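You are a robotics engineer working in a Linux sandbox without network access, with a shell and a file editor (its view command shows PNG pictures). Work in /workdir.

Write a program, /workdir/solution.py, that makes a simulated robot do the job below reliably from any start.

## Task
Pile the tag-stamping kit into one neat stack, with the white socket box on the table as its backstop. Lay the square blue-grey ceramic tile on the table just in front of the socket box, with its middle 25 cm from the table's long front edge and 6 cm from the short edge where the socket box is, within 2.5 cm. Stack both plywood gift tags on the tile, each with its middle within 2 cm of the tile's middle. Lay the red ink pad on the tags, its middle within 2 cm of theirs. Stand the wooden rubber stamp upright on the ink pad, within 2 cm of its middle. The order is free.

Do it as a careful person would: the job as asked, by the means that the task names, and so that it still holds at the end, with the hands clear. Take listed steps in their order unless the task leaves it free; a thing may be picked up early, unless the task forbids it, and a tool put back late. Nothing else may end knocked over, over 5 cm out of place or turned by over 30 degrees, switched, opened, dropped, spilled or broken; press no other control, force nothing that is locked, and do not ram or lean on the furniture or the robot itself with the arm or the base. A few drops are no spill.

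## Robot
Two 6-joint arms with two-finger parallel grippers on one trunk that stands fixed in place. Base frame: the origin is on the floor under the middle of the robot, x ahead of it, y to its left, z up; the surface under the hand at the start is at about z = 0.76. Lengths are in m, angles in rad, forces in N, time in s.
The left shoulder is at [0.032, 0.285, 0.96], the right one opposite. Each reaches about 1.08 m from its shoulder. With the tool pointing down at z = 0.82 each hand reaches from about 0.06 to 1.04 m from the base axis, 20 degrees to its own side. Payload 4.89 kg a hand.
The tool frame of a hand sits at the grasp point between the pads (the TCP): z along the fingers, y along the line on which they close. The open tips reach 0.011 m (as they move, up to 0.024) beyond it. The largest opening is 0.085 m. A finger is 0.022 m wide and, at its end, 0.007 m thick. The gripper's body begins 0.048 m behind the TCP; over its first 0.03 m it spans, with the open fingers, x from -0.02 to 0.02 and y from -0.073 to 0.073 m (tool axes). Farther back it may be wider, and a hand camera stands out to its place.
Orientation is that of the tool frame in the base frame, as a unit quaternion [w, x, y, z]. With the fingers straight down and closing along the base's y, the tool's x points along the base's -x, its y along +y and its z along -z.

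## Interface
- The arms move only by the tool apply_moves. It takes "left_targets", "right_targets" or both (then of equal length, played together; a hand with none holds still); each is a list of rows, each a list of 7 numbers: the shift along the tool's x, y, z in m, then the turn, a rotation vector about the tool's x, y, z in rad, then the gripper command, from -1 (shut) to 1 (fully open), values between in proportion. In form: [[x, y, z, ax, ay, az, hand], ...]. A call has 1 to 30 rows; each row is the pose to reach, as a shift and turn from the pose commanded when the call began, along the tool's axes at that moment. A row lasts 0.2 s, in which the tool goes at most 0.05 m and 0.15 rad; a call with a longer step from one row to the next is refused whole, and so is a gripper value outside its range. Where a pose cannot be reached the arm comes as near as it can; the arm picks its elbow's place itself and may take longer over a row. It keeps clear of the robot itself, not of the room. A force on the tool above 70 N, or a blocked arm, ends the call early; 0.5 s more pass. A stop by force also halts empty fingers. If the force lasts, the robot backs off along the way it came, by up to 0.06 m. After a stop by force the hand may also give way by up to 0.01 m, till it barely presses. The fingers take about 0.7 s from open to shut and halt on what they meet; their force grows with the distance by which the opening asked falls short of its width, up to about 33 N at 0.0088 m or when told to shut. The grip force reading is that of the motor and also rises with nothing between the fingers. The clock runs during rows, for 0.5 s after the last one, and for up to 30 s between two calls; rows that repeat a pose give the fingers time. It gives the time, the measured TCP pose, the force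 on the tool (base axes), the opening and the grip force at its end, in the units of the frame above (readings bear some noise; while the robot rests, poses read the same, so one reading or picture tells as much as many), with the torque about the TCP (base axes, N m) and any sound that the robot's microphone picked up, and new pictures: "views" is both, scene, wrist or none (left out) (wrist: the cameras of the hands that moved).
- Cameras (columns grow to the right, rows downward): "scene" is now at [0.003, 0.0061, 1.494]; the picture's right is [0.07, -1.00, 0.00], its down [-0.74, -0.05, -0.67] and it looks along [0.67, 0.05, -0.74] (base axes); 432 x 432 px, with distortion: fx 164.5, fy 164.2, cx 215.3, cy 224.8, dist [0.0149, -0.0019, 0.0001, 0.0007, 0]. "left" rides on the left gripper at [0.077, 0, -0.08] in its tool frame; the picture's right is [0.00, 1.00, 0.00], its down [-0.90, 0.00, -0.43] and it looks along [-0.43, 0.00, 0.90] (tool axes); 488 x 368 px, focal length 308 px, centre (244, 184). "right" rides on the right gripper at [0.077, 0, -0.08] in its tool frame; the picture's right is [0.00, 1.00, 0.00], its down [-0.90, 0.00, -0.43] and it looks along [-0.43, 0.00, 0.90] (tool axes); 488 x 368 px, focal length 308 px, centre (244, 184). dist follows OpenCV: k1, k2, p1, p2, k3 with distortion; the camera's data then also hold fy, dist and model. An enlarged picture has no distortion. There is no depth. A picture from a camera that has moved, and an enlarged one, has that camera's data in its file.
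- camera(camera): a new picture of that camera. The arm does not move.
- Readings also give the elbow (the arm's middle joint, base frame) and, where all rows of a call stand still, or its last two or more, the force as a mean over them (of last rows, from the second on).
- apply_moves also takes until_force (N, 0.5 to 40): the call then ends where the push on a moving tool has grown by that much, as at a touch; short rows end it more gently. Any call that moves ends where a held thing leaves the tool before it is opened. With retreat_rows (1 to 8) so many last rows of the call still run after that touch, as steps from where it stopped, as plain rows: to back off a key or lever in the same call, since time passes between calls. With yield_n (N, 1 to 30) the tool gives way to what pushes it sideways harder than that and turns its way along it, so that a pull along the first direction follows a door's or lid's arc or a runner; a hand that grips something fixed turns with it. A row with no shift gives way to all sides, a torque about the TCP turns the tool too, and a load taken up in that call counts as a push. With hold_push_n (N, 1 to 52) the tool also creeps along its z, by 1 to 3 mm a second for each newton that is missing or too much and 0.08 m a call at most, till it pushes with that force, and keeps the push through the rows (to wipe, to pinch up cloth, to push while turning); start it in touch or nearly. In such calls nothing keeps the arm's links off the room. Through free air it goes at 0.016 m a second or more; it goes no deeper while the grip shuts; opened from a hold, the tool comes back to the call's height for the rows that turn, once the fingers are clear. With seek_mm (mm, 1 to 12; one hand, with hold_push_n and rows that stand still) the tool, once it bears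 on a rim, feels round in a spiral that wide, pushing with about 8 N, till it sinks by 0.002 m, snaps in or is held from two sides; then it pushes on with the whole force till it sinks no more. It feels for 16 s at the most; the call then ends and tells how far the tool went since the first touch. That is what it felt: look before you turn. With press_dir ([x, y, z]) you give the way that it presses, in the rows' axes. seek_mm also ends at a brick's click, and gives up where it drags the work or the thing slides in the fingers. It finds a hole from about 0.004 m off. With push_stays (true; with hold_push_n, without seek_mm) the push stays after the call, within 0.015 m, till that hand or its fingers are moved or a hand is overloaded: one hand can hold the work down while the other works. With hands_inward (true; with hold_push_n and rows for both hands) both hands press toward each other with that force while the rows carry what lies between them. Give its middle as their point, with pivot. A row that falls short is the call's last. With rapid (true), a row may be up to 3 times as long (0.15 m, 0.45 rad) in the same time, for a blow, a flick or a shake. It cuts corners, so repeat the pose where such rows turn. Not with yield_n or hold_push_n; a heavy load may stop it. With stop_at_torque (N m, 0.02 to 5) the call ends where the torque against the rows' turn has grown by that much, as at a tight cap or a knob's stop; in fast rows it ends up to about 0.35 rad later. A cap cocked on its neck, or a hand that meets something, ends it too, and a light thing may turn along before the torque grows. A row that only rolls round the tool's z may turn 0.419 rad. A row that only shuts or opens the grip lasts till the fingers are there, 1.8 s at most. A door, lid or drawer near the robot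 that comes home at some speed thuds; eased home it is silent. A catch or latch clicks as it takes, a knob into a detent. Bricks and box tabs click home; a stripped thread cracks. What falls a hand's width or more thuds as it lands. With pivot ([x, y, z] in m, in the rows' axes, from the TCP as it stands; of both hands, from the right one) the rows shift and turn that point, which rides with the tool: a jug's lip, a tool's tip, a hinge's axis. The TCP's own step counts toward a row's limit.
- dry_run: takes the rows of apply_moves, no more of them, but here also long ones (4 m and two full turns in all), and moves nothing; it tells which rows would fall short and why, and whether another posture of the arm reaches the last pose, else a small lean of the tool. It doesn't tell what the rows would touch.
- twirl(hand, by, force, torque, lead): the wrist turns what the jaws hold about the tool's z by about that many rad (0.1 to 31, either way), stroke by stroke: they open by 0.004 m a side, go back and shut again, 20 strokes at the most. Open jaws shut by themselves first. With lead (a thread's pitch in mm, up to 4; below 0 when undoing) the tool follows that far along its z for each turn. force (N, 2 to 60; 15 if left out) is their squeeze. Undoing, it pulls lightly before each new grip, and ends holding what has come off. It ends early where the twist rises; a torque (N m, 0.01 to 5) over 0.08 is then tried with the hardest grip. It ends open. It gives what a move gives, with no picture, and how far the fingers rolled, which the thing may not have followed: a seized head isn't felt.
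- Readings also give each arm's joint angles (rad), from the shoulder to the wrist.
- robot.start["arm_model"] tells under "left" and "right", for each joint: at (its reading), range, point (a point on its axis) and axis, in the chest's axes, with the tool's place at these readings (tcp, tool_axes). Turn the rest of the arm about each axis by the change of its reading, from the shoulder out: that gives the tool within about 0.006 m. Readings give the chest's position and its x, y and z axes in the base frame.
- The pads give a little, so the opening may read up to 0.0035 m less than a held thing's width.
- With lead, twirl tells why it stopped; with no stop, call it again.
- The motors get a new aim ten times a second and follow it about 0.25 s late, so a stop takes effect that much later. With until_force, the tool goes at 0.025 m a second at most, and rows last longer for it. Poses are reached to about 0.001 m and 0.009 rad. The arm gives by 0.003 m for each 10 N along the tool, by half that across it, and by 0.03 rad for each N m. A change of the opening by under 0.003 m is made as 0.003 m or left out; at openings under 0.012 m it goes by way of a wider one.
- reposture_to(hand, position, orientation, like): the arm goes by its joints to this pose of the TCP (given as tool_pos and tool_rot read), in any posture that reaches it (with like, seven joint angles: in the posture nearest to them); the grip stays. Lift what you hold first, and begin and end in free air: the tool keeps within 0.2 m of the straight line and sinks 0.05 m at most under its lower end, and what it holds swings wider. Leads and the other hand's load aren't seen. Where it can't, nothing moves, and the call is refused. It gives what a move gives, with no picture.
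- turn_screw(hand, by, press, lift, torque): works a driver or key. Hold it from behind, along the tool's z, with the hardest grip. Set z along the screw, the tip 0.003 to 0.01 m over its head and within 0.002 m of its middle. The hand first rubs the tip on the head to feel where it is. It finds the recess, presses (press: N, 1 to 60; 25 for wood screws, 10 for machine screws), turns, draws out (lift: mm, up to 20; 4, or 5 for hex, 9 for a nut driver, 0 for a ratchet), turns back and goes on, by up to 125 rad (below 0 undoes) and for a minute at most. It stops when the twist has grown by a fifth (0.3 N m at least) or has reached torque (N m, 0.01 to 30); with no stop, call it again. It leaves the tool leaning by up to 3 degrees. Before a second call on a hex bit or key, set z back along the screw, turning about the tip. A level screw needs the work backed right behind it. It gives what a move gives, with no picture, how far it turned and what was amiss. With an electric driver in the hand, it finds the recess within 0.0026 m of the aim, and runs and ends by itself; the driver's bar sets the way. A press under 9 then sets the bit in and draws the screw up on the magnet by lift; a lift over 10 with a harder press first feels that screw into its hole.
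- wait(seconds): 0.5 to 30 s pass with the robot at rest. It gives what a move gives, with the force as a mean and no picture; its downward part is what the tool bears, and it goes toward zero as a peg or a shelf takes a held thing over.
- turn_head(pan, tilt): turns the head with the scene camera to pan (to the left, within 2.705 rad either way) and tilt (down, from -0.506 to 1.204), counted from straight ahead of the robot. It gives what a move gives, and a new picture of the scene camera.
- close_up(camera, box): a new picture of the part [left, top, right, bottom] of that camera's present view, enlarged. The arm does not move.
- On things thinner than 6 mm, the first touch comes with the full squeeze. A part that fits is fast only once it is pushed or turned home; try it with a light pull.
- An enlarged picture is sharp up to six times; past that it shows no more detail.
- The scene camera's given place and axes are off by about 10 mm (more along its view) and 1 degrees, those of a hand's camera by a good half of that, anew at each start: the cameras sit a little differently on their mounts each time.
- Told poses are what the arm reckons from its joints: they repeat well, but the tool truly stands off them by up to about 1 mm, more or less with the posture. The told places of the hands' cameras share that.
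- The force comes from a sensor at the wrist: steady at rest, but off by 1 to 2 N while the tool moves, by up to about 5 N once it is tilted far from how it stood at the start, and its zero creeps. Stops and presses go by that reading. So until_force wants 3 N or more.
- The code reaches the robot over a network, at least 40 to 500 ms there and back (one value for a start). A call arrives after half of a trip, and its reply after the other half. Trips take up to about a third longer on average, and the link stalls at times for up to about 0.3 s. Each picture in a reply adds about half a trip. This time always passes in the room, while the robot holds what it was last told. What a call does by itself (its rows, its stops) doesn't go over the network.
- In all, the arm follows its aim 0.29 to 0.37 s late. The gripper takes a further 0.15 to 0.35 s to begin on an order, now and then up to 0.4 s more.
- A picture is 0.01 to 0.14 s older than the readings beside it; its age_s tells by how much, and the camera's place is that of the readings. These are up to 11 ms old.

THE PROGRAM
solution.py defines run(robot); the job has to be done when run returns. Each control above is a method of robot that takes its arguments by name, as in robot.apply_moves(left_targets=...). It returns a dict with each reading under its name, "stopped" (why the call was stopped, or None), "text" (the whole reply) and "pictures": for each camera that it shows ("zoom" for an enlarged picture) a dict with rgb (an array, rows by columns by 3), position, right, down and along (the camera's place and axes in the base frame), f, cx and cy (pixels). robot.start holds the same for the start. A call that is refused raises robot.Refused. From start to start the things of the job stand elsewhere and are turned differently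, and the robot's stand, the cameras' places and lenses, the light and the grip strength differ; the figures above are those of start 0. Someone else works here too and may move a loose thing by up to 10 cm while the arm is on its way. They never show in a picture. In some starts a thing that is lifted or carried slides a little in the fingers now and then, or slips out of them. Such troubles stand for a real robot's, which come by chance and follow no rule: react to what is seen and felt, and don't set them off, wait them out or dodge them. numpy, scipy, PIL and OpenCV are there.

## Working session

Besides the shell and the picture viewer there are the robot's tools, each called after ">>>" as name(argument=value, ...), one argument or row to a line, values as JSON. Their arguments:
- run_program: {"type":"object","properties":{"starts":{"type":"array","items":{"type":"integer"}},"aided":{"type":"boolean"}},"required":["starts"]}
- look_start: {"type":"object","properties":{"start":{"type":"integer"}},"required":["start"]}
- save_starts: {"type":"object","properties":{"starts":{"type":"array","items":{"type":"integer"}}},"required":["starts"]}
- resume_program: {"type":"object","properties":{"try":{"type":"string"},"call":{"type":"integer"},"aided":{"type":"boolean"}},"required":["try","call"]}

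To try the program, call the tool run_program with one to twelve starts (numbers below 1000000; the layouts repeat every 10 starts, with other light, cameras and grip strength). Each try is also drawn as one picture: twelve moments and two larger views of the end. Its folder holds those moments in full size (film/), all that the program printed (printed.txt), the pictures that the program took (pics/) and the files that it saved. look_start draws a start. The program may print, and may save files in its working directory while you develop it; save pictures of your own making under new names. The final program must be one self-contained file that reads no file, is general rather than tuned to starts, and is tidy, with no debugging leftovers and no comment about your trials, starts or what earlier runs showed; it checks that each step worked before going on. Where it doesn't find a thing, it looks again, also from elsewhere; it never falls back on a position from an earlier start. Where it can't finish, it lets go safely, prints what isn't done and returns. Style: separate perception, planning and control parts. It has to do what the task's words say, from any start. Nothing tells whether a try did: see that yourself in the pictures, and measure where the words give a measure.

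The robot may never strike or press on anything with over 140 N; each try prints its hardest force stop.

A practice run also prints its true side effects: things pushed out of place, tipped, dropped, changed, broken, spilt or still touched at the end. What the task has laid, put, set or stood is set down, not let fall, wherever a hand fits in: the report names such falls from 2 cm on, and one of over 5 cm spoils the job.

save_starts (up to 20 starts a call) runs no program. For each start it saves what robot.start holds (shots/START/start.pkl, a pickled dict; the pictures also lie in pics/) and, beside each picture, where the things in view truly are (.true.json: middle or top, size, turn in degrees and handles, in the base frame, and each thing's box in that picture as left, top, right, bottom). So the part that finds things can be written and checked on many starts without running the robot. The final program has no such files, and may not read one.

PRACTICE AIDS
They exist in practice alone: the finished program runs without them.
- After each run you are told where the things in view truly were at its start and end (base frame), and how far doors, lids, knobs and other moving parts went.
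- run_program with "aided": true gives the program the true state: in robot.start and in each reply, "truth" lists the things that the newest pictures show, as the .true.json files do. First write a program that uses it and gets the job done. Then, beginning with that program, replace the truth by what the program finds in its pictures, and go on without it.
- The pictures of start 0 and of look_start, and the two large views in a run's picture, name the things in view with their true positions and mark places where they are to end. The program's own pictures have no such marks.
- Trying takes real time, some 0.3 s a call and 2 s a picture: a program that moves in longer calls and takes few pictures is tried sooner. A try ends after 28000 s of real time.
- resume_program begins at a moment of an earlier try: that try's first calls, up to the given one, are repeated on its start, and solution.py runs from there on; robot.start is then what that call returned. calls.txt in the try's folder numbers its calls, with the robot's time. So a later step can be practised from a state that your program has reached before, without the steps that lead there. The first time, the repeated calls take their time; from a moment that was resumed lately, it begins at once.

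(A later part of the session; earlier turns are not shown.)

```bash
cd /workdir && wc -l src/*.py && cat src/a_common.py src/b_vision.py
```

```text
  227 src/a_common.py
  353 src/b_vision.py
  238 src/c_scene.py
  174 src/d_room.py
  491 src/e_plan.py
  143 src/f_control.py
  230 src/g_job.py
 1856 total
"""Pile the tag-stamping kit into one stack in front of the socket box.

Perception keeps a model of the table, the kit and the clutter.  Planning
picks the next move from that model.  Control carries moves out by touch.
The job looks, plans and acts in turn until the model shows the whole stack.

A thing's pose is a 4 x 4 matrix with its origin in the middle of its foot.
A tool pose is [x, y, z, heading, lean]: the fingers close across the
heading, and a positive lean tips them forward along it.
"""
import itertools
from dataclasses import dataclass, replace
from functools import lru_cache, partial

import cv2
import numpy as np
from scipy import ndimage
from scipy.optimize import least_squares
from scipy.spatial.transform import Rotation

# ======================================================================
# Shared geometry: the task, the kit and the robot
# ======================================================================

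GOAL = np.array([0.06, 0.25])  # from the short edge and from the front edge
WORK_AREA = np.array([0.80, 0.50])  # the part of the table that is mapped
NOMINAL_TABLE_HEIGHT = 0.76
UP = np.array([0.0, 0.0, 1.0])


def wrap(angle, period=2 * np.pi):
    return (angle + period / 2) % period - period / 2


def direction(angle):
    return np.array([np.cos(angle), np.sin(angle), 0.0])


def bearing(vector):
    return float(np.arctan2(vector[1], vector[0]))


def rigid(position=(0, 0, 0), turn=(0, 0, 0)):
    """The transform with this shift and rotation vector."""
    pose = np.eye(4)
    pose[:3, :3] = cv2.Rodrigues(np.array(turn, float))[0]
    pose[:3, 3] = position
    return pose


def transform(pose, points):
    return points @ pose[:3, :3].T + pose[:3, 3]


def moved(pose, shift=(0, 0, 0), yaw=0.0):
    """The pose shifted, and turned about the vertical through its origin."""
    result = rigid(turn=yaw * UP) @ pose
    result[:3, 3] = pose[:3, 3] + shift
    return result


def prism(polygon, bottom, top):
    return np.array([(x, y, z) for z in (bottom, top) for x, y in polygon])


def slab(length, width, bottom, top):
    signs = np.array([(1, 1), (1, -1), (-1, -1), (-1, 1)])
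    return prism(signs * (length / 2, width / 2), bottom, top)


def lathed(*rings):
    """The vertices of a round body with these (radius, height) rings."""
    angles = np.linspace(0, 2 * np.pi, 16, endpoint=False)
    return np.array([radius * direction(angle) + height * UP
                     for radius, height in rings for angle in angles])


@dataclass(frozen=True, eq=False)
class Kind:
    name: str
    size: tuple  # length, width, height
    colour: str  # the colour map in which it shows
    shown: tuple  # the convex parts that have this colour
    solid: tuple  # the convex parts that take up room
    period: float  # the turn after which it can be gripped the same way
    tip_rise: float  # how far above its foot the fingertips hold it
    max_lean: float
    max_offset: float  # of the grip from its middle
    max_skew: float = 0.0  # of the grip from square
    best_lean: float = 0.0


TILE_BODY = slab(0.075, 0.075, 0, 0.006)
TAG_BODY = prism([(0.045, 0.025), (0.045, -0.025), (-0.033, -0.025),
                  (-0.045, -0.013), (-0.045, 0.013), (-0.033, 0.025)], 0, 0.003)
PAD_FELT = slab(0.077, 0.046, 0.012, 0.014)
STAMP_HANDLE = (lathed((0.0065, 0.017), (0.006, 0.041)),
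                lathed((0.006, 0.040), (0.0125, 0.053), (0.0105, 0.064)))

TILE = Kind("tile", (0.075, 0.075, 0.006), "blue", (TILE_BODY,), (TILE_BODY,),
            np.pi / 2, 0.001, np.radians(30), 0.02)
TAG = Kind("gift tag", (0.09, 0.05, 0.003), "wood", (TAG_BODY,), (TAG_BODY,),
           np.pi, 0.0, np.radians(30), 0.02, best_lean=np.radians(10))
PAD = Kind("ink pad", (0.09, 0.06, 0.015), "red", (PAD_FELT,),
           (slab(0.09, 0.06, 0, 0.015),), np.pi, 0.0025, np.radians(50), 0.03, np.radians(20))
STAMP = Kind("stamp", (0.05, 0.026, 0.065), "wood",
             (slab(0.05, 0.026, 0.005, 0.0175),) + STAMP_HANDLE,
             (slab(0.05, 0.026, 0, 0.0175),) + STAMP_HANDLE,
             np.pi, 0.003, np.radians(50), 0.01)
LAYERS = (TILE, TAG, TAG, PAD, STAMP)


@dataclass(eq=False)
class Thing:
    kind: Kind
    pose: np.ndarray
    lost: bool = False  # its pose is only where it was last known to be

    @property
    def vertices(self):
        return transform(self.pose, np.vstack(self.kind.solid))

    @property
    def middle(self):
        return transform(self.pose, self.kind.size[2] / 2 * UP)

    @property
    def yaw(self):
        return bearing(self.pose[:, 0])

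    @property
    def upright(self):
        return self.pose[2, 2] > 0.7

    @property
    def bottom(self):
        return self.vertices[:, 2].min()

    @property
    def top(self):
        return self.vertices[:, 2].max()

    @property
    def footprint(self):
        return cv2.convexHull(self.vertices[:, :2].astype(np.float32))

    def distance(self, other):
        return float(np.linalg.norm((self.middle - other.middle)[:2]))

    def overlap(self, other):
        """The share of its footprint that it has in common with another."""
        area, _ = cv2.intersectConvexConvex(self.footprint * 1000, other.footprint * 1000)
        return area / cv2.contourArea(self.footprint * 1000)

    def lies_on(self, other):
        return self.bottom > other.bottom + 0.001 and self.overlap(other) > 0.02


@dataclass
class Table:
    """The table top, from the corner of the front edge and the short edge."""
    corner: np.ndarray
    along: np.ndarray
    inward: np.ndarray

    @property
    def height(self):
        return self.corner[2]

    @property
    def axes(self):
        return np.array([self.along, self.inward, UP])

    def point(self, along, inward, height=0.0):
        return self.corner + np.array([along, inward, height]) @ self.axes

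    def coordinates(self, points):
        return (points - self.corner) @ self.axes.T

    def holds(self, points, border=0.0):
        flat = self.coordinates(points)[..., :2]
        return np.all((flat > border) & (flat < WORK_AREA - border), axis=-1)


MAX_OPENING = 0.085
FINGER_WIDTH = 0.022
CAMERA_IN_TOOL = np.array([0.077, 0.0, -0.08])


def tip_reach(opening):
    """How far the fingertips stand beyond the TCP at this opening."""
    return float(np.interp(opening, [0.025, 0.035, 0.05, 0.06, 0.075, 0.085],
                           [0.024, 0.023, 0.0209, 0.0189, 0.0145, 0.011]))


def hand_boxes(opening):
    """The hand as (low corner, high corner) boxes in the tool frame."""
    half, tip = opening / 2, tip_reach(opening)
    finger = [((-0.011, half, tip - 0.038), (0.011, half + 0.007, tip)),
              ((-0.011, half, tip - 0.045), (0.011, half + 0.014, tip - 0.004)),
              ((-0.02, half, -0.06), (0.02, half + 0.032, tip - 0.04))]
    mirrored = [((x0, -y1, z0), (x1, -y0, z1)) for (x0, y0, z0), (x1, y1, z1) in finger]
    body = [((-0.02, -0.073, -0.1), (0.02, 0.073, -0.048)),
            ((-0.04, -0.04, -0.2), (0.04, 0.04, -0.07)),
            ((-0.058, -0.02, -0.125), (-0.03, 0.02, -0.068)),
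            ((0.052, -0.024, -0.128), (0.113, 0.024, -0.066))]
    return finger + mirrored + body


def tool_axes(poses):
    """The rotation matrix of one tool pose, or of each of several."""
    heading, lean = poses[..., 3], poses[..., 4]
    ch, sh, cl, sl = np.cos(heading), np.sin(heading), np.cos(lean), np.sin(lean)
    rows = [[-ch * cl, -sh, ch * sl], [-sh * cl, ch, sh * sl], [-sl, 0 * sl, -cl]]
    return np.moveaxis(np.array(rows), (0, 1), (-2, -1))


def tool_matrix(pose):
    matrix = rigid(pose[:3])
    matrix[:3, :3] = tool_axes(pose)
    return matrix


def shifted(pose, shift):
    return pose + np.r_[shift, 0, 0]


# ======================================================================
# Perception: what one picture shows
# ======================================================================

GOOD_LIKENESS = 0.5
PARTLY, MOSTLY = 0.3, 0.6  # shares of an outline that are in sight


def ramp(values, low, high):
    return np.clip((values - low) / (high - low), 0, 1).astype(np.float32)


def sample(image, pixels, outside=0.0):
    """Image values at an N x M array of pixel positions."""
    return cv2.remap(image.astype(np.float32, copy=False), pixels.astype(np.float32), None,
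                     cv2.INTER_LINEAR, borderValue=outside)


def widen(mask, pixels):
    disc = cv2.getStructuringElement(cv2.MORPH_ELLIPSE, (2 * pixels + 1,) * 2)
    return cv2.dilate(mask.astype(np.uint8), disc) > 0


@dataclass(eq=False)
class Camera:
    mount: np.ndarray  # the true camera frame in the told one
    cast: np.ndarray = None  # the table's colour ratios in this camera


class View:
    """A picture with its geometry, and its colours relative to the table's.

    The colours are log(red / green), log(blue / green) and log(green).
    """

    def __init__(self, picture, camera, table=None, hand=None):
        self.camera = camera
        self.told = rigid(picture["position"])
        self.told[:3, :3] = np.array([picture[axis] for axis in ("right", "down", "along")]).T
        self.focal = picture["f"]
        self.centre = np.array([picture["cx"], picture["cy"]]) - 0.5
        rgb = cv2.GaussianBlur(picture["rgb"].astype(np.float32), (0, 0), 0.7)
        self.shape = rgb.shape[:2]
        self.fingers = self._hand_mask(*hand) if hand else np.zeros(self.shape, bool)
        self.on_table = np.ones(self.shape, bool)
        if table:
            pixels = np.dstack(np.meshgrid(*map(np.arange, self.shape[::-1])))
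            self.on_table = table.holds(self.onto_plane(pixels, table.height))
        red, green, blue = cv2.split(np.log(rgb + 4))
        colours = np.dstack([red - green, blue - green, green])
        colours -= self._table_colour(colours, remember=table is not None)
        self._make_maps(*cv2.split(colours), saturated=rgb.max(axis=2) > 245)

    def _hand_mask(self, tool, opening):
        mask = np.zeros(self.shape, np.uint8)
        for low, high in hand_boxes(opening)[:6]:
            corners = transform(tool, np.array(list(itertools.product(*zip(low, high)))))
            cv2.fillConvexPoly(mask, cv2.convexHull(self.project(corners).astype(np.int32)), 1)
        return widen(mask, 3)

    def _table_colour(self, colours, remember):
        chosen = colours[self.on_table & ~self.fingers]
        if len(chosen) < 2000:
            chosen = colours[~self.fingers]
        if self.camera.cast is None:
            colour = np.median(chosen, axis=0)
            self.camera.cast = colour[:2] if remember else None
            return colour
        alike = np.abs(chosen[:, :2] - self.camera.cast).max(axis=1) < 0.06
        if alike.sum() < 2000:
            return np.r_[self.camera.cast, np.percentile(chosen[:, 2], 75)].astype(np.float32)
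        return np.median(chosen[alike], axis=0)

    def _make_maps(self, red, blue, light, saturated):
        wood = ramp(-blue, 0.03, 0.19) * ramp(blue, -0.75, -0.6) * ramp(red, -0.12, -0.06)
        orange = ramp(red - 0.1 * light, 0.11, 0.16)
        self.maps = {
            "blue": ramp(-red, 0.0, 0.11) * ramp(red, -0.3, -0.22)
            * ramp(-np.abs(blue - 0.01), -0.14, -0.08) * ramp(light, -0.9, -0.6),
            "wood": wood * ramp(light, -1.9, -1.5),
            "red": ramp(red, 0.08, 0.45) * ramp(blue, -0.22, -0.12),
            "rim": ramp(-blue, 0.0, 0.35),
            "off table": ramp(-blue, 0.0, 0.12),
        }
        self.cues = {TILE: self.maps["blue"], TAG: self.maps["wood"] * (1 - orange),
                     PAD: self.maps["red"], STAMP: self.maps["wood"] * orange}
        dark = light < -0.9
        covered = dark | (self.maps["wood"] > 0.7) | (self.maps["red"] > 0.5)
        self.blind = {TILE: self.fingers | covered | saturated | (light > 0.3),
                      TAG: self.fingers | dark, PAD: self.fingers, STAMP: self.fingers}
        self.foreign = (light < -0.55) | (np.hypot(red, blue) > 0.22)

    @property
    def pose(self):
        return self.told @ self.camera.mount

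    def project(self, points):
        pose = self.pose
        local = (points - pose[:3, 3]) @ pose[:3, :3]
        return self.focal * local[..., :2] / np.maximum(local[..., 2:], 0.01) + self.centre

    def onto_plane(self, pixels, height):
        pose = self.pose
        rays = (pixels - self.centre) / self.focal @ pose[:3, :2].T + pose[:3, 2]
        return pose[:3, 3] + rays * (height - pose[2, 3]) / np.minimum(rays[..., 2:], -0.01)

    def scale(self, point):
        """Pixels per metre at this point."""
        pose = self.pose
        return self.focal / max((point - pose[:3, 3]) @ pose[:3, 2], 0.05)

    def hulls(self, pose, parts):
        return [cv2.convexHull(self.project(transform(pose, part)).astype(np.float32))
                for part in parts]

    def silhouette(self, things, solid=True):
        mask = np.zeros(self.shape, np.uint8)
        for thing in things:
            for hull in self.hulls(thing.pose, thing.kind.solid if solid else thing.kind.shown):
                cv2.fillConvexPoly(mask, np.round(hull).astype(np.int32), 1)
        return mask > 0


@dataclass
class Edges:
    """Points of a model's outline, and the pixels at which they show."""
    view: View
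    points: np.ndarray
    normals: np.ndarray
    pixels: np.ndarray
    visible: float  # the share of the outline that nothing hides
    found: float  # the share of that at which an edge shows

    def errors(self, pose):
        shown = self.view.project(transform(pose, self.points))
        return np.sum((shown - self.pixels) * self.normals, axis=1)


def outline(view, thing):
    """Points on a thing's outline (in its own frame) and their outward normals."""
    hulls = view.hulls(thing.pose, thing.kind.shown)
    points, normals = [], []
    for index, part in enumerate(thing.kind.shown):
        shown = view.project(transform(thing.pose, part))
        ring = cv2.convexHull(shown.astype(np.float32), returnPoints=False).ravel()
        others = hulls[:index] + hulls[index + 1:]
        for first, second in zip(ring, np.roll(ring, -1)):
            run = shown[second] - shown[first]
            count = max(1, round(np.linalg.norm(part[second] - part[first]) / 0.004))
            for share in (np.arange(count) + 0.5) / count:
                pixel = tuple(shown[first] + share * run)
                if all(cv2.pointPolygonTest(hull, pixel, False) < 0 for hull in others):
                    points.append(part[first] + share * (part[second] - part[first]))
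                    normals.append((run[1], -run[0]))
    normals = np.array(normals)
    return np.array(points), normals / (np.linalg.norm(normals, axis=1, keepdims=True) + 1e-9)


def find_edges(view, pose, points, normals, colour, blind, reach):
    """Search along each normal, within reach pixels, for where a colour ends."""
    expected = view.project(transform(pose, points))
    steps = np.arange(-np.ceil(reach) - 2, np.ceil(reach) + 2.1, 0.5)
    probes = expected[:, None] + steps[:, None] * normals[:, None]
    profile, hidden = sample(colour, probes), sample(blind, probes, 1.0) > 0.2
    hidden = ndimage.maximum_filter1d(hidden, 9, axis=1)[:, 4:-4]
    drop = np.where(hidden, 0, profile[:, :-8] - profile[:, 8:])
    steps = steps[4:-4]
    best = np.argmax(drop * (1 - 0.4 * np.abs(steps) / steps[-1]), axis=1)
    peak = drop[np.arange(len(best)), best]
    near = np.abs(steps - steps[best, None]) <= 2.5
    weights = np.maximum(drop - 0.6 * peak[:, None], 0) * near + 1e-9
    offsets = weights @ steps / weights.sum(axis=1)
    good, clear = peak > 0.35, ~hidden[:, len(steps) // 2]
    pixels = expected + offsets[:, None] * normals
    return Edges(view, points[good], normals[good], pixels[good],
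                 clear.mean(), (good & clear).sum() / max(clear.sum(), 1))


def thing_edges(view, thing, blind, reach):
    return find_edges(view, thing.pose, *outline(view, thing),
                      view.maps[thing.kind.colour], blind, reach)


def align(view, thing, blind, vary, spread):
    """The thing with its outline fitted to the picture.

    vary(pose, change) applies the free parameters; spread is how far each
    may be expected to be off.
    """
    scale, start = view.scale(thing.middle), thing.pose
    change = np.zeros(len(spread))
    for reach in (0.007, 0.004, 0.002, 0.0015):
        edges = thing_edges(view, thing, blind, max(reach * scale, 2))
        if len(edges.points) < 8:
            break
        change = least_squares(
            lambda x: np.r_[edges.errors(vary(start, x)), x / spread], change,
            x_scale=spread, loss="cauchy", f_scale=max(0.3 * reach * scale, 0.7), max_nfev=15).x
        thing = replace(thing, pose=vary(start, change))
    return thing


def align_resting(view, thing, blind):
    return align(view, thing, blind, lambda pose, x: moved(pose, (x[0], x[1], 0), x[2]),
                 np.array([0.01, 0.01, 0.2]))


def likeness(view, thing, blind, in_sight=PARTLY):
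    """How well the picture bears a thing out: 0 to 1, or None if too little is in sight."""
    scale = view.scale(thing.middle)
    edges = thing_edges(view, thing, blind, max(0.0012 * scale, 1))
    inside = view.silhouette([thing], solid=False) & ~blind
    if edges.visible < in_sight or inside.sum() < 30:
        return None
    return edges.found * float(np.mean(view.maps[thing.kind.colour][inside] > 0.4))


def resting_poses(kind, height):
    """The ways in which a thing of this kind may rest on a level surface."""
    turn = 2 * np.pi if kind is TAG else kind.period
    poses = [rigid(height * UP, yaw * UP) for yaw in np.arange(0, turn - 0.01, np.pi / 18)]
    if kind is STAMP:
        fallen = rigid((0, kind.size[2] / 2, height + kind.size[1] / 2), (np.pi / 2, 0, 0))
        poses += [rigid(turn=yaw * UP) @ fallen for yaw in np.arange(0, 6.28, np.pi / 12)]
    return poses


def match_blob(view, kind, blob, blind, height):
    """The resting pose whose silhouette best covers a blob of the kind's colour."""
    rows, columns = np.nonzero(blob)
    level = height + kind.size[2] / 2
    anchor = view.onto_plane(np.array([columns.mean(), rows.mean()]), level)
    zoom = min(1.0, 600 / view.scale(anchor))
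    pad = int(0.075 * view.scale(anchor) * zoom) + 4
    corner = np.array([columns.min(), rows.min()]) * zoom - pad - 3
    size = (np.array([np.ptp(columns), np.ptp(rows)]) * zoom).astype(int) + 2 * pad + 7
    evidence = np.where(blind, 0, 2 * view.cues[kind] - 1).astype(np.float32)
    evidence = cv2.warpAffine(evidence, np.c_[np.eye(2) * zoom, -corner], tuple(map(int, size)))
    best = (0.0, None)
    for pose in resting_poses(kind, height):
        pose = moved(pose, (anchor[0], anchor[1], 0))
        stencil = np.zeros((2 * pad + 1, 2 * pad + 1), np.uint8)
        for hull in view.hulls(pose, kind.shown):
            hull = (hull - view.project(anchor)) * zoom + pad
            cv2.fillConvexPoly(stencil, np.round(hull * 8).astype(np.int32), 1, shift=3)
        stencil = (stencil - 1.5 * (widen(stencil, 2) > stencil)).astype(np.float32)
        _, score, _, place = cv2.minMaxLoc(cv2.matchTemplate(evidence, stencil, cv2.TM_CCORR))
        score /= np.abs(stencil).sum() + 1
        if score > best[0]:
            shift = view.onto_plane((corner + place + pad) / zoom, level) - anchor
            best = (score, Thing(kind, moved(pose, shift)))
    return best[1] if best[0] > 0.15 else None


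def detect(view, kind, table, blind, in_sight=PARTLY):
    """The things of one kind in a picture, as (likeness, thing), best first."""
    found = []
    for _ in range(LAYERS.count(kind)):
        cue = ((view.cues[kind] > 0.5) & ~blind).astype(np.uint8)
        cue = cv2.morphologyEx(cue, cv2.MORPH_OPEN, np.ones((3, 3), np.uint8))
        count, labels, stats, centres = cv2.connectedComponentsWithStats(cue)
        options = []
        for label in 1 + np.argsort(-stats[1:count, cv2.CC_STAT_AREA]):
            place = view.onto_plane(centres[label], table.height + kind.size[2] / 2)
            area = stats[label, cv2.CC_STAT_AREA] / view.scale(place) ** 2
            share = area / (kind.size[0] * kind.size[1])
            if not (0.08 < share < 5 and table.holds(place)) or len(options) > 3:
                continue
            thing = match_blob(view, kind, labels == label, blind, table.height)
            if thing is None or not table.holds(thing.middle):
                continue
            variants = [replace(thing, pose=moved(thing.pose, yaw=turn))
                        for turn in ((0, np.pi) if kind is TAG else (0,))]
            fits = [align_resting(view, align_resting(view, v, blind), blind) for v in variants]
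            options.append(max(((likeness(view, fit, blind, in_sight) or 0, fit) for fit in fits),
                               key=lambda option: option[0]))
        best = max(options, key=lambda option: option[0], default=(0, None))
        if best[0] < GOOD_LIKENESS:
            break
        found.append(best)
        blind = blind | widen(view.silhouette([best[1]]), 1)
    return found


def find_table(view, height):
    """The table corner within reach, from the two edges that meet there."""
    cell, count, side = 0.006, 400, 100
    grid = (np.dstack(np.meshgrid(np.arange(count), np.arange(count))) - count / 2) * cell
    best = (0.0, None)
    for yaw in np.radians(np.arange(0, 360, 1.5)):
        first, second = direction(yaw), direction(yaw + np.pi / 2)
        points = (0.8, 0, height) + grid @ np.array([first, second])
        off = sample(view.maps["off table"], view.project(points), np.nan)
        steps = [np.nan_to_num(np.roll(off, 2, axis) - np.roll(off, -1, axis)) for axis in (0, 1)]
        runs = [cv2.blur(steps[0], (side, 1), anchor=(0, 0)),
                cv2.blur(steps[1], (1, side), anchor=(0, 0))]
        inside = cv2.blur(np.nan_to_num(off), (side, side), anchor=(0, 0))
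        score = np.sqrt(np.maximum(runs[0], 0) * np.maximum(runs[1], 0)) - inside
        score[np.linalg.norm(points[..., :2], axis=2) > 1.1] = 0
        row, column = np.unravel_index(np.argmax(score), score.shape)
        if score[row, column] > best[0]:
            far = int(0.85 / cell)
            first_is_long = (steps[0][row - 1:row + 3, column + far:].max(axis=0).sum()
                             > steps[1][row + far:, column - 1:column + 3].max(axis=1).sum())
            axes = (first, second) if first_is_long else (second, first)
            best = (score[row, column], Table(points[row, column], *axes))
    return best[1] if best[0] > 0.25 else None


def table_edges(view, table, reach):
    """Where the table's wooden rim meets its top, relative to the corner."""
    points, normals = [], []
    for run, inward, length in ((table.along, table.inward, 0.8), (table.inward, table.along, 0.3)):
        if (view.pose[:3, 3] - table.corner) @ inward < -0.05:
            line = np.arange(0.01, length, 0.01)[:, None] * run
            ends = view.project(table.corner + line[[0, len(line) // 3]])
            normal = (ends[1] - ends[0])[::-1] * (1, -1)
            normal *= np.sign(normal @ (ends[0] - view.project(table.corner + 0.02 * inward)))
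            points += list(line)
            normals += [normal / np.linalg.norm(normal)] * len(line)
    if not points:
        return None
    return find_edges(view, rigid(table.corner), np.array(points), np.array(normals),
                      1 - view.maps["rim"], view.fingers, reach * view.scale(table.corner))


def find_in_hand(view, thing, tool):
    """Where a held thing now is, after any slide or turn in the fingers."""
    blind = view.blind[thing.kind] if thing.kind is not TILE else view.fingers
    pivot = tool @ rigid((0, 0, 0.015))
    back = np.linalg.inv(pivot)

    def vary(pose, x):
        return pivot @ rigid(x[:3], x[3:]) @ back @ pose

    def contrast(change):
        guess = replace(thing, pose=vary(thing.pose, change))
        points, normals = outline(view, guess)
        probes = view.project(transform(guess.pose, points))[:, None] + normals[:, None] * [[-7], [7]]
        inner, outer = sample(view.maps[thing.kind.colour], probes).T
        seen = sample(blind, probes, 1.0).max(axis=1) < 0.5
        return np.sum((inner - outer)[seen]) / (seen.sum() + 10) - np.abs(change) @ [2, 2, 4, 0, 0.1, 0.1]

    change = np.zeros(6)
    choices = {0: np.arange(-0.03, 0.031, 0.003), 2: np.arange(0, 0.016, 0.003),
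               4: np.arange(-0.5, 0.51, 0.1), 5: np.arange(-0.35, 0.36, 0.07)}
    for axis, values in list(choices.items()) * 2:
        change = max((np.where(np.arange(6) == axis, value, change) for value in values), key=contrast)
    guess = replace(thing, pose=vary(thing.pose, change))
    fit = align(view, guess, blind, vary, np.array([0.01, 0.002, 0.002, 0.01, 0.05, 0.05]))
    return fit if (likeness(view, fit, blind) or 0) > 0.35 else None
```

```bash
cd /workdir && cat src/c_scene.py src/d_room.py
```

```text
# ======================================================================
# Perception: the model of the scene
# ======================================================================

VOXEL = 0.004
VOXEL_LEVELS = 18
CLOSE_VIEW = 1000  # pixels per metre from which one view measures better than the survey
MAX_DISPLACEMENT = 0.16  # by which a thing may have been moved between two looks


def adjust(table, sightings, rims, height_known=False):
    """Fit camera mounts, things and table to the edges seen in all views.

    Cameras and things are changed in place; the new table is returned.
    """
    cameras = list({id(e.view.camera): e.view.camera for e in rims + [e for _, e in sightings]}.values())
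    things = list({id(thing): thing for thing, _ in sightings}.values())
    poses = [thing.pose for thing in things]
    mounts = [np.r_[c.mount[:3, 3], cv2.Rodrigues(c.mount[:3, :3])[0].ravel()] for c in cameras]
    spread = np.r_[np.tile([0.007] * 3 + [0.014] * 3, len(cameras)),
                   np.tile([0.05, 0.05, 0.5], len(things) + 1), 0.003]
    split = 6 * len(cameras)

    def apply(x):
        for camera, mount in zip(cameras, x[:split].reshape(-1, 6)):
            camera.mount = rigid(mount[:3], mount[3:])
        *changes, top = x[split:-1].reshape(-1, 3)
        rise = 0.0 if height_known else x[-1]
        for thing, pose, change in zip(things, poses, changes):
            thing.pose = moved(pose, (change[0], change[1], rise), change[2])
        return rigid(table.corner + (top[0], top[1], rise), top[2] * UP)

    def errors(x):
        top = apply(x)
        return np.concatenate([edges.errors(thing.pose) for thing, edges in sightings]
                              + [edges.errors(top) for edges in rims] + [x / spread])

    start = np.r_[np.concatenate(mounts), np.zeros(len(spread) - split)]
    top = apply(least_squares(errors, start, x_scale=spread, loss="soft_l1", f_scale=0.6,
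                              max_nfev=25).x)
    return Table(top[:3, 3], top[:3, :3] @ table.along, top[:3, :3] @ table.inward)


def without_specks(voxels):
    """The voxels without small clusters that hang in the air."""
    labels, _ = ndimage.label(ndimage.maximum_filter(voxels, 3), np.ones((3, 3, 3)))
    real = np.bincount(labels[voxels], minlength=labels.max() + 1) > 300
    real[labels[..., 0][voxels[..., 0]]] = True
    return voxels & real[labels]


class Scene:
    """What is known of the table, the kit and everything else on the table."""

    def __init__(self, table):
        self.table = table
        self.things = []
        self.clutter = None  # voxels over the work area, by along, inward and height

    # ---- the first survey

    def survey(self, views, overview):
        """Find the kit in several views, and learn how the cameras really sit."""
        singles = self._group(views, (TILE, PAD, STAMP), 0.06)
        if singles:
            self.table = adjust(self.table, singles, [])
        self.table = find_table(overview, self.table.height) or self.table
        sightings = self._group(views, (TILE, TAG, PAD, STAMP), 0.025)
        self.table = adjust(self.table, sightings, self._rims(views, 0.015))
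        self.things = list({id(thing): thing for thing, _ in sightings}.values())
        self._carve(views)

    def refine(self, views, height):
        """Fit everything anew to the survey's views, given the table's height."""
        rise = (height - self.table.height) * UP
        self.table = replace(self.table, corner=self.table.corner + rise)
        for thing in self.things:
            thing.pose = moved(thing.pose, rise)
        for reach in (0.006, 0.003):
            sightings = []
            for view, thing in itertools.product(views, self.things):
                blind = self._blind(view, thing)
                fit = align_resting(view, thing, blind)
                if (likeness(view, fit, blind) or 0) > GOOD_LIKENESS and fit.distance(thing) < 0.01:
                    sightings.append((thing, thing_edges(view, fit, blind, 2)))
            self.table = adjust(self.table, sightings, self._rims(views, reach), height_known=True)
        self._carve(views)

    def _group(self, views, kinds, radius):
        """Detect things in each view; keep those that the views agree on most."""
        sightings = []
        for kind in kinds:
            groups = []
            for view in views:
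                for score, thing in detect(view, kind, self.table, view.blind[kind]):
                    group = min(groups, key=lambda g: g[0][1].distance(thing), default=None)
                    if group is None or group[0][1].distance(thing) > radius:
                        group = []
                        groups.append(group)
                    group.append((score, thing, view))
            groups.sort(key=lambda g: -sum(score for score, _, _ in g))
            for group in groups[:LAYERS.count(kind)]:
                first = max(group, key=lambda entry: entry[0] * entry[2].scale(entry[1].middle))[1]
                for _, thing, view in group:
                    turns = round(wrap(first.yaw - thing.yaw) / kind.period)
                    if thing.upright == first.upright and (thing.upright or turns == 0):
                        thing = replace(thing, pose=moved(thing.pose, yaw=turns * kind.period))
                        sightings.append((first, thing_edges(view, thing, view.blind[kind], 2)))
        return sightings

    def _rims(self, views, reach):
        return [e for e in (table_edges(view, self.table, reach) for view in views) if e]

    def _carve(self, views):
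        """Mark the room in which some views show clutter and none shows the table."""
        shape = (*np.round(WORK_AREA / VOXEL).astype(int), VOXEL_LEVELS)
        cells = (np.moveaxis(np.indices(shape), 0, -1) + 0.5) * VOXEL
        points = (self.table.corner + cells @ self.table.axes).reshape(shape[0], -1, 3)
        free, taken = ~self.table.holds(points, 2 * VOXEL), np.zeros(points.shape[:2], int)
        for view in views:
            margin = max(1, round(0.003 * view.scale(self.table.point(*GOAL))))
            kit = widen(view.silhouette(self.things), margin)
            foreign = view.foreign & ~kit & ~view.fingers
            bare = ~widen(view.foreign | view.fingers, margin) & ~view.silhouette(
                [thing for thing in self.things if thing.kind is STAMP])
            pixels = view.project(points)
            free |= sample(bare, pixels) > 0.5
            taken += sample(widen(foreign, margin) & view.on_table, pixels) > 0.5
        for thing in self.things:
            local = transform(np.linalg.inv(thing.pose), points) - thing.kind.size[2] / 2 * UP
            free |= np.all(np.abs(local) < np.array(thing.kind.size) / 2 + 2 * VOXEL, axis=-1)
        self.clutter = without_specks(((taken >= 2) & ~free).reshape(shape))

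    # ---- keeping track

    def missing(self):
        """The kinds of the kit's things whose place is not known."""
        wanted = list(LAYERS)
        for thing in self.things:
            if not thing.lost:
                wanted.remove(thing.kind)
        return wanted

    def put(self, thing, pose):
        """Note that a thing was let go at this pose, above all that is there."""
        axis = pose[:3, np.argmax(np.abs(pose[2, :3]))]
        axis = axis * np.sign(axis[2])
        turn = np.cross(axis, UP) / np.sinc(np.arccos(min(axis[2], 1)) / np.pi)
        level = rigid(turn=turn) @ pose
        level[:3, 3] = pose[:3, 3]
        thing.pose = self._rested(replace(thing, pose=level), self._others(thing)).pose

    def update(self, view):
        """Bring the kit's poses up to date; return the things that the view shows."""
        seen, gone = [], []
        for thing in sorted(self.things, key=lambda t: -t.top):
            if self._buried(thing, gone):
                continue
            blind = self._blind(view, thing, ignoring=gone)
            fit = align_resting(view, thing, blind)
            score = likeness(view, fit, blind)
            if score is not None and score >= GOOD_LIKENESS:
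                seen.append(thing)
                telling = view.scale(fit.middle) > CLOSE_VIEW or fit.distance(thing) > 0.006
                if thing.lost or telling and likeness(view, fit, blind, MOSTLY):
                    thing.pose = fit.pose
                thing.lost = False
            elif score is not None:
                gone.append(thing)
        for kind in (STAMP, PAD, TAG, TILE):
            raised = [t.bottom - self.table.height for t in gone if t.kind is kind]
            for level in [height for height in raised if height > 0.005] + [0.0]:
                self._relocate(view, kind, level, seen, gone)
        for thing in sorted(self.things, key=lambda t: t.bottom):
            lower = [other for other in self.things if other.bottom < thing.bottom - 0.001]
            thing.pose = self._rested(thing, lower).pose
        return seen

    def _relocate(self, view, kind, level, seen, gone):
        """Give what shows in a new place, at about this level, to a thing that has left its own."""
        mine = [t for t in self.things if t.kind is kind]
        candidates = [t for t in mine if t not in seen or any(t.lies_on(twin) for twin in mine)]
        unknown = LAYERS.count(kind) - len(mine)
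        if not candidates and not unknown:
            return
        hiding = [t for t in seen
                  if t.kind.colour == kind.colour or LAYERS.index(t.kind) > LAYERS.index(kind)]
        blind = view.blind[kind] | widen(view.silhouette(hiding), 2)
        needed = unknown or any(t.lost for t in mine)
        floor = replace(self.table, corner=self.table.corner + level * UP)
        for _, found in detect(view, kind, floor, blind, PARTLY if needed else MOSTLY):
            options = [t for t in candidates if t.lost or t.distance(found) < MAX_DISPLACEMENT]
            thing = min(options, default=None, key=lambda t: (
                not (t.lost or t in gone), -round(t.top, 3), t.distance(found)))
            if unknown and not (thing and thing.distance(found) < 0.02):
                thing, unknown = found, unknown - 1
                self.things.append(thing)
            elif thing is None:
                continue
            else:
                candidates.remove(thing)
            lower = [t for t in self._others(thing)
                     if thing.lost or LAYERS.index(t.kind) <= LAYERS.index(kind)]
            rested = self._rested(found, lower)
            shift = view.onto_plane(view.project(found.middle), rested.middle[2]) - rested.middle
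            thing.pose = align_resting(view, replace(rested, pose=moved(rested.pose, shift)), blind).pose
            thing.lost = False
            seen.append(thing)

    def has_changed(self, view):
        """Whether a view shows some of the kit in a new place; the model stays as it is."""
        trial = Scene(self.table)
        trial.things = [replace(thing) for thing in self.things]
        trial.update(view)
        return any(old.distance(new) > 0.01 for old, new in zip(self.things, trial.things))

    def _buried(self, thing, gone):
        return any(other not in gone and other.lies_on(thing) and thing.overlap(other) > 0.8
                   for other in self._others(thing))

    def _others(self, thing):
        return [other for other in self.things if other is not thing and not other.lost]

    def _rested(self, thing, lower):
        """The thing at rest on the highest of the lower things under its middle."""
        spot = tuple(thing.middle[:2])
        floor = max((other.top for other in lower if other.kind is not STAMP
                     and cv2.pointPolygonTest(other.footprint, spot, False) > 0),
                    default=self.table.height)
        return replace(thing, pose=moved(thing.pose, (floor - thing.bottom) * UP))

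    def _blind(self, view, thing, ignoring=()):
        """The pixels that tell nothing of a thing, since something hides it there."""
        higher = [other for other in self._others(thing)
                  if other not in ignoring and other.top > thing.top + 0.001]
        return view.blind[thing.kind] | widen(view.silhouette(higher), 2)


# ======================================================================
# Planning: reach and room
# ======================================================================

MAX_STRETCH = 0.809  # from the shoulder to the forearm's end
MAX_ROLL = 2.95
TRAVEL_HEIGHT = 0.15  # of an empty hand's TCP above the table
CELL = 0.001
MAP_BORDER = 0.1


def densify(waypoints, step=0.008, turn=0.08):
    """Tool poses in small steps through the waypoints, without the first."""
    legs = []
    for start, end in zip(waypoints, waypoints[1:]):
        change = end - start
        count = max(np.linalg.norm(change[:3]) / step, np.linalg.norm(change[3:]) / turn, 1)
        legs.append(np.linspace(start, end, int(np.ceil(count)) + 1)[1:])
    return np.vstack(legs)


def box_points(low, high, spacing):
    """Points all over the faces of a box."""
    lines = [np.linspace(a, b, int(np.ceil((b - a) / spacing)) + 1) for a, b in zip(low, high)]
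    points = np.stack(np.meshgrid(*lines), axis=-1).reshape(-1, 3)
    return points[np.any((points == low) | (points == high), axis=1)]


@lru_cache(maxsize=None)
def hand_points(opening):
    return np.vstack([box_points(low, high, 0.006 if high[2] > 0 else 0.014)
                      for low, high in hand_boxes(opening)])


@lru_cache(maxsize=None)
def body_points(kind):
    foot = kind.solid[0]
    return np.vstack([box_points(foot.min(axis=0), foot.max(axis=0), 0.008), *kind.solid[1:]])


def sweep(poses, points):
    """Where points of the tool frame are at each of several tool poses."""
    return poses[:, None, :3] + points @ tool_axes(poses).transpose(0, 2, 1)


WRIST_SHELL = lathed(*[(0.06 * np.sin(a), -0.06 * np.cos(a)) for a in (0.2, 0.6, 1.0, 1.5)])


@dataclass(frozen=True)
class Arm:
    """The reach of one arm. Its methods take one tool pose or an array of them."""
    side: str
    outward: int  # the sign of y on its side

    @property
    def shoulder(self):
        return np.array([0.06, 0.42 * self.outward, 0.96])

    @property
    def parking(self):
        return np.array([0.45, 0.5 * self.outward, 1.1, 0.0, 0.0])

    def posture(self, poses):
        """The wrist's joints from hand to forearm, the arm's azimuth and the hand's roll."""
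        x, y, z = np.moveaxis(tool_axes(poses), -1, 0)
        outer = poses[..., :3] - 0.242 * z
        ahead, left, _ = np.moveaxis(outer - self.shoulder, -1, 0)
        azimuth = np.arctan2(left, ahead) + self.outward * np.arcsin(
            0.134 / np.maximum(np.hypot(ahead, left), 0.14))
        normal = np.stack([-np.sin(azimuth), np.cos(azimuth), 0 * azimuth], axis=-1)
        link = np.cross(z, normal)
        link /= np.linalg.norm(link, axis=-1, keepdims=True)
        middle = outer - 0.1 * link
        joints = np.stack([outer, middle, middle + 0.134 * self.outward * normal], axis=-2)
        return joints, azimuth, np.arctan2(np.sum(link * y, axis=-1), -np.sum(link * x, axis=-1))

    def overreach(self, poses):
        joints, _, _ = self.posture(poses)
        return np.linalg.norm(joints[..., 2, :] - self.shoulder, axis=-1) - MAX_STRETCH

    def reaches(self, poses):
        """Whether it reaches each pose, and can also lift a little from there."""
        stretch = np.maximum(self.overreach(poses), self.overreach(shifted(poses, 0.015 * UP)))
        return (stretch <= 0) & (np.abs(self.posture(poses)[2]) < MAX_ROLL)

    def unwound(self, poses):
        """The poses with their headings in the turn that the wrist can make."""
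        _, azimuth, roll = self.posture(poses)
        poses = poses.copy()
        poses[..., 3] = azimuth - roll + wrap(poses[..., 3] - azimuth + roll)
        return poses

    def drawn_in(self, poses):
        """The poses drawn toward the shoulder as far as the reach asks."""
        poses = poses.copy()
        for _ in range(3):
            ray = poses[..., :2] - self.shoulder[:2]
            excess = np.maximum(self.overreach(poses), 0)[..., None]
            poses[..., :2] -= 1.1 * excess * ray / np.linalg.norm(ray, axis=-1, keepdims=True)
        return poses

    def viewpoint(self, aim, heading, lean, distance):
        """The tool pose from which its camera sees a point above the fingers."""
        pose = np.array([0, 0, 0, heading, lean])
        pose[:3] = aim - tool_axes(pose) @ (CAMERA_IN_TOOL + distance * np.array([-0.35, 0, 0.94]))
        return self.drawn_in(self.unwound(pose))


ARMS = (Arm("right", -1), Arm("left", 1))


def map_cells(coordinates):
    last = np.round((WORK_AREA + 2 * MAP_BORDER) / CELL) - 1
    return np.clip((coordinates[..., :2] + MAP_BORDER) / CELL, 0, last).astype(np.int32)


def map_region(low, high):
    return tuple(slice(*ends) for ends in zip(map_cells(np.array(low)), map_cells(np.array(high))))


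def clutter_heights(voxels):
    """A height map of the clutter, of the socket box and of the room beside the table.

    The white box does not stand out from the table; the task tells its place.
    """
    tops = (voxels * np.arange(1, VOXEL_LEVELS + 1)).max(axis=2) * VOXEL
    heights = np.kron(tops, np.ones((round(VOXEL / CELL),) * 2))
    heights = np.pad(heights, round(MAP_BORDER / CELL)).astype(np.float32)
    box = map_region((0, GOAL[1] + 0.045), (GOAL[0] + 0.04, np.inf))
    heights[box] = np.maximum(heights[box], 0.04)
    heights[map_region((-MAP_BORDER, -MAP_BORDER), (-0.08, np.inf))] = 0.08
    return heights


class Room:
    """A height map of what stands in the way."""

    def __init__(self, table, things, clutter):
        self.table = table
        heights = np.zeros_like(clutter)
        parts = [(table.coordinates(transform(thing.pose, part)), thing.kind is STAMP)
                 for thing in things for part in thing.kind.solid]
        for corners, topples in sorted(parts, key=lambda part: part[0][:, 2].max()):
            hull = cv2.convexHull(np.ascontiguousarray(map_cells(corners)[:, ::-1]))
            top = corners[:, 2].max() + 0.004 * topples
            cv2.fillConvexPoly(heights, hull, top)
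            if topples:
                cv2.polylines(heights, [hull], True, top, thickness=round(0.008 / CELL))
        self._maps = {0: np.maximum(heights, clutter)}

    def under(self, points, margin=0.0):
        """The height above the table of what stands within margin of each point."""
        cells = round(margin / CELL)
        if cells not in self._maps:
            self._maps[cells] = cv2.dilate(self._maps[0], np.ones((2 * cells + 1,) * 2, np.uint8))
        along, inward = np.moveaxis(map_cells(self.table.coordinates(points)), -1, 0)
        return self._maps[cells][along, inward]

    def clears(self, points, margin, gap=-0.0005):
        """Whether the points are above the table, and by gap above all else."""
        heights = self.under(points, margin)
        floor = self.table.height + np.where(heights > 0, heights + gap, -0.001)
        return points[..., 2] >= floor

    def admits(self, arm, poses, points, margin, gap=-0.0005):
        """Whether the arm can take these points of its tool frame through the poses."""
        joints, _, roll = arm.posture(poses)
        forearm = [joints[:, 2:] + share * (arm.shoulder - joints[:, 2:]) for share in (0.1, 0.2)]
        shells = np.concatenate([joints, *forearm], axis=1)[:, :, None] + WRIST_SHELL
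        return bool(np.all(np.abs(roll) < MAX_ROLL + 0.05)
                    and self.clears(sweep(poses, points), margin, gap).all()
                    and self.clears(shells, 0.008).all())
```

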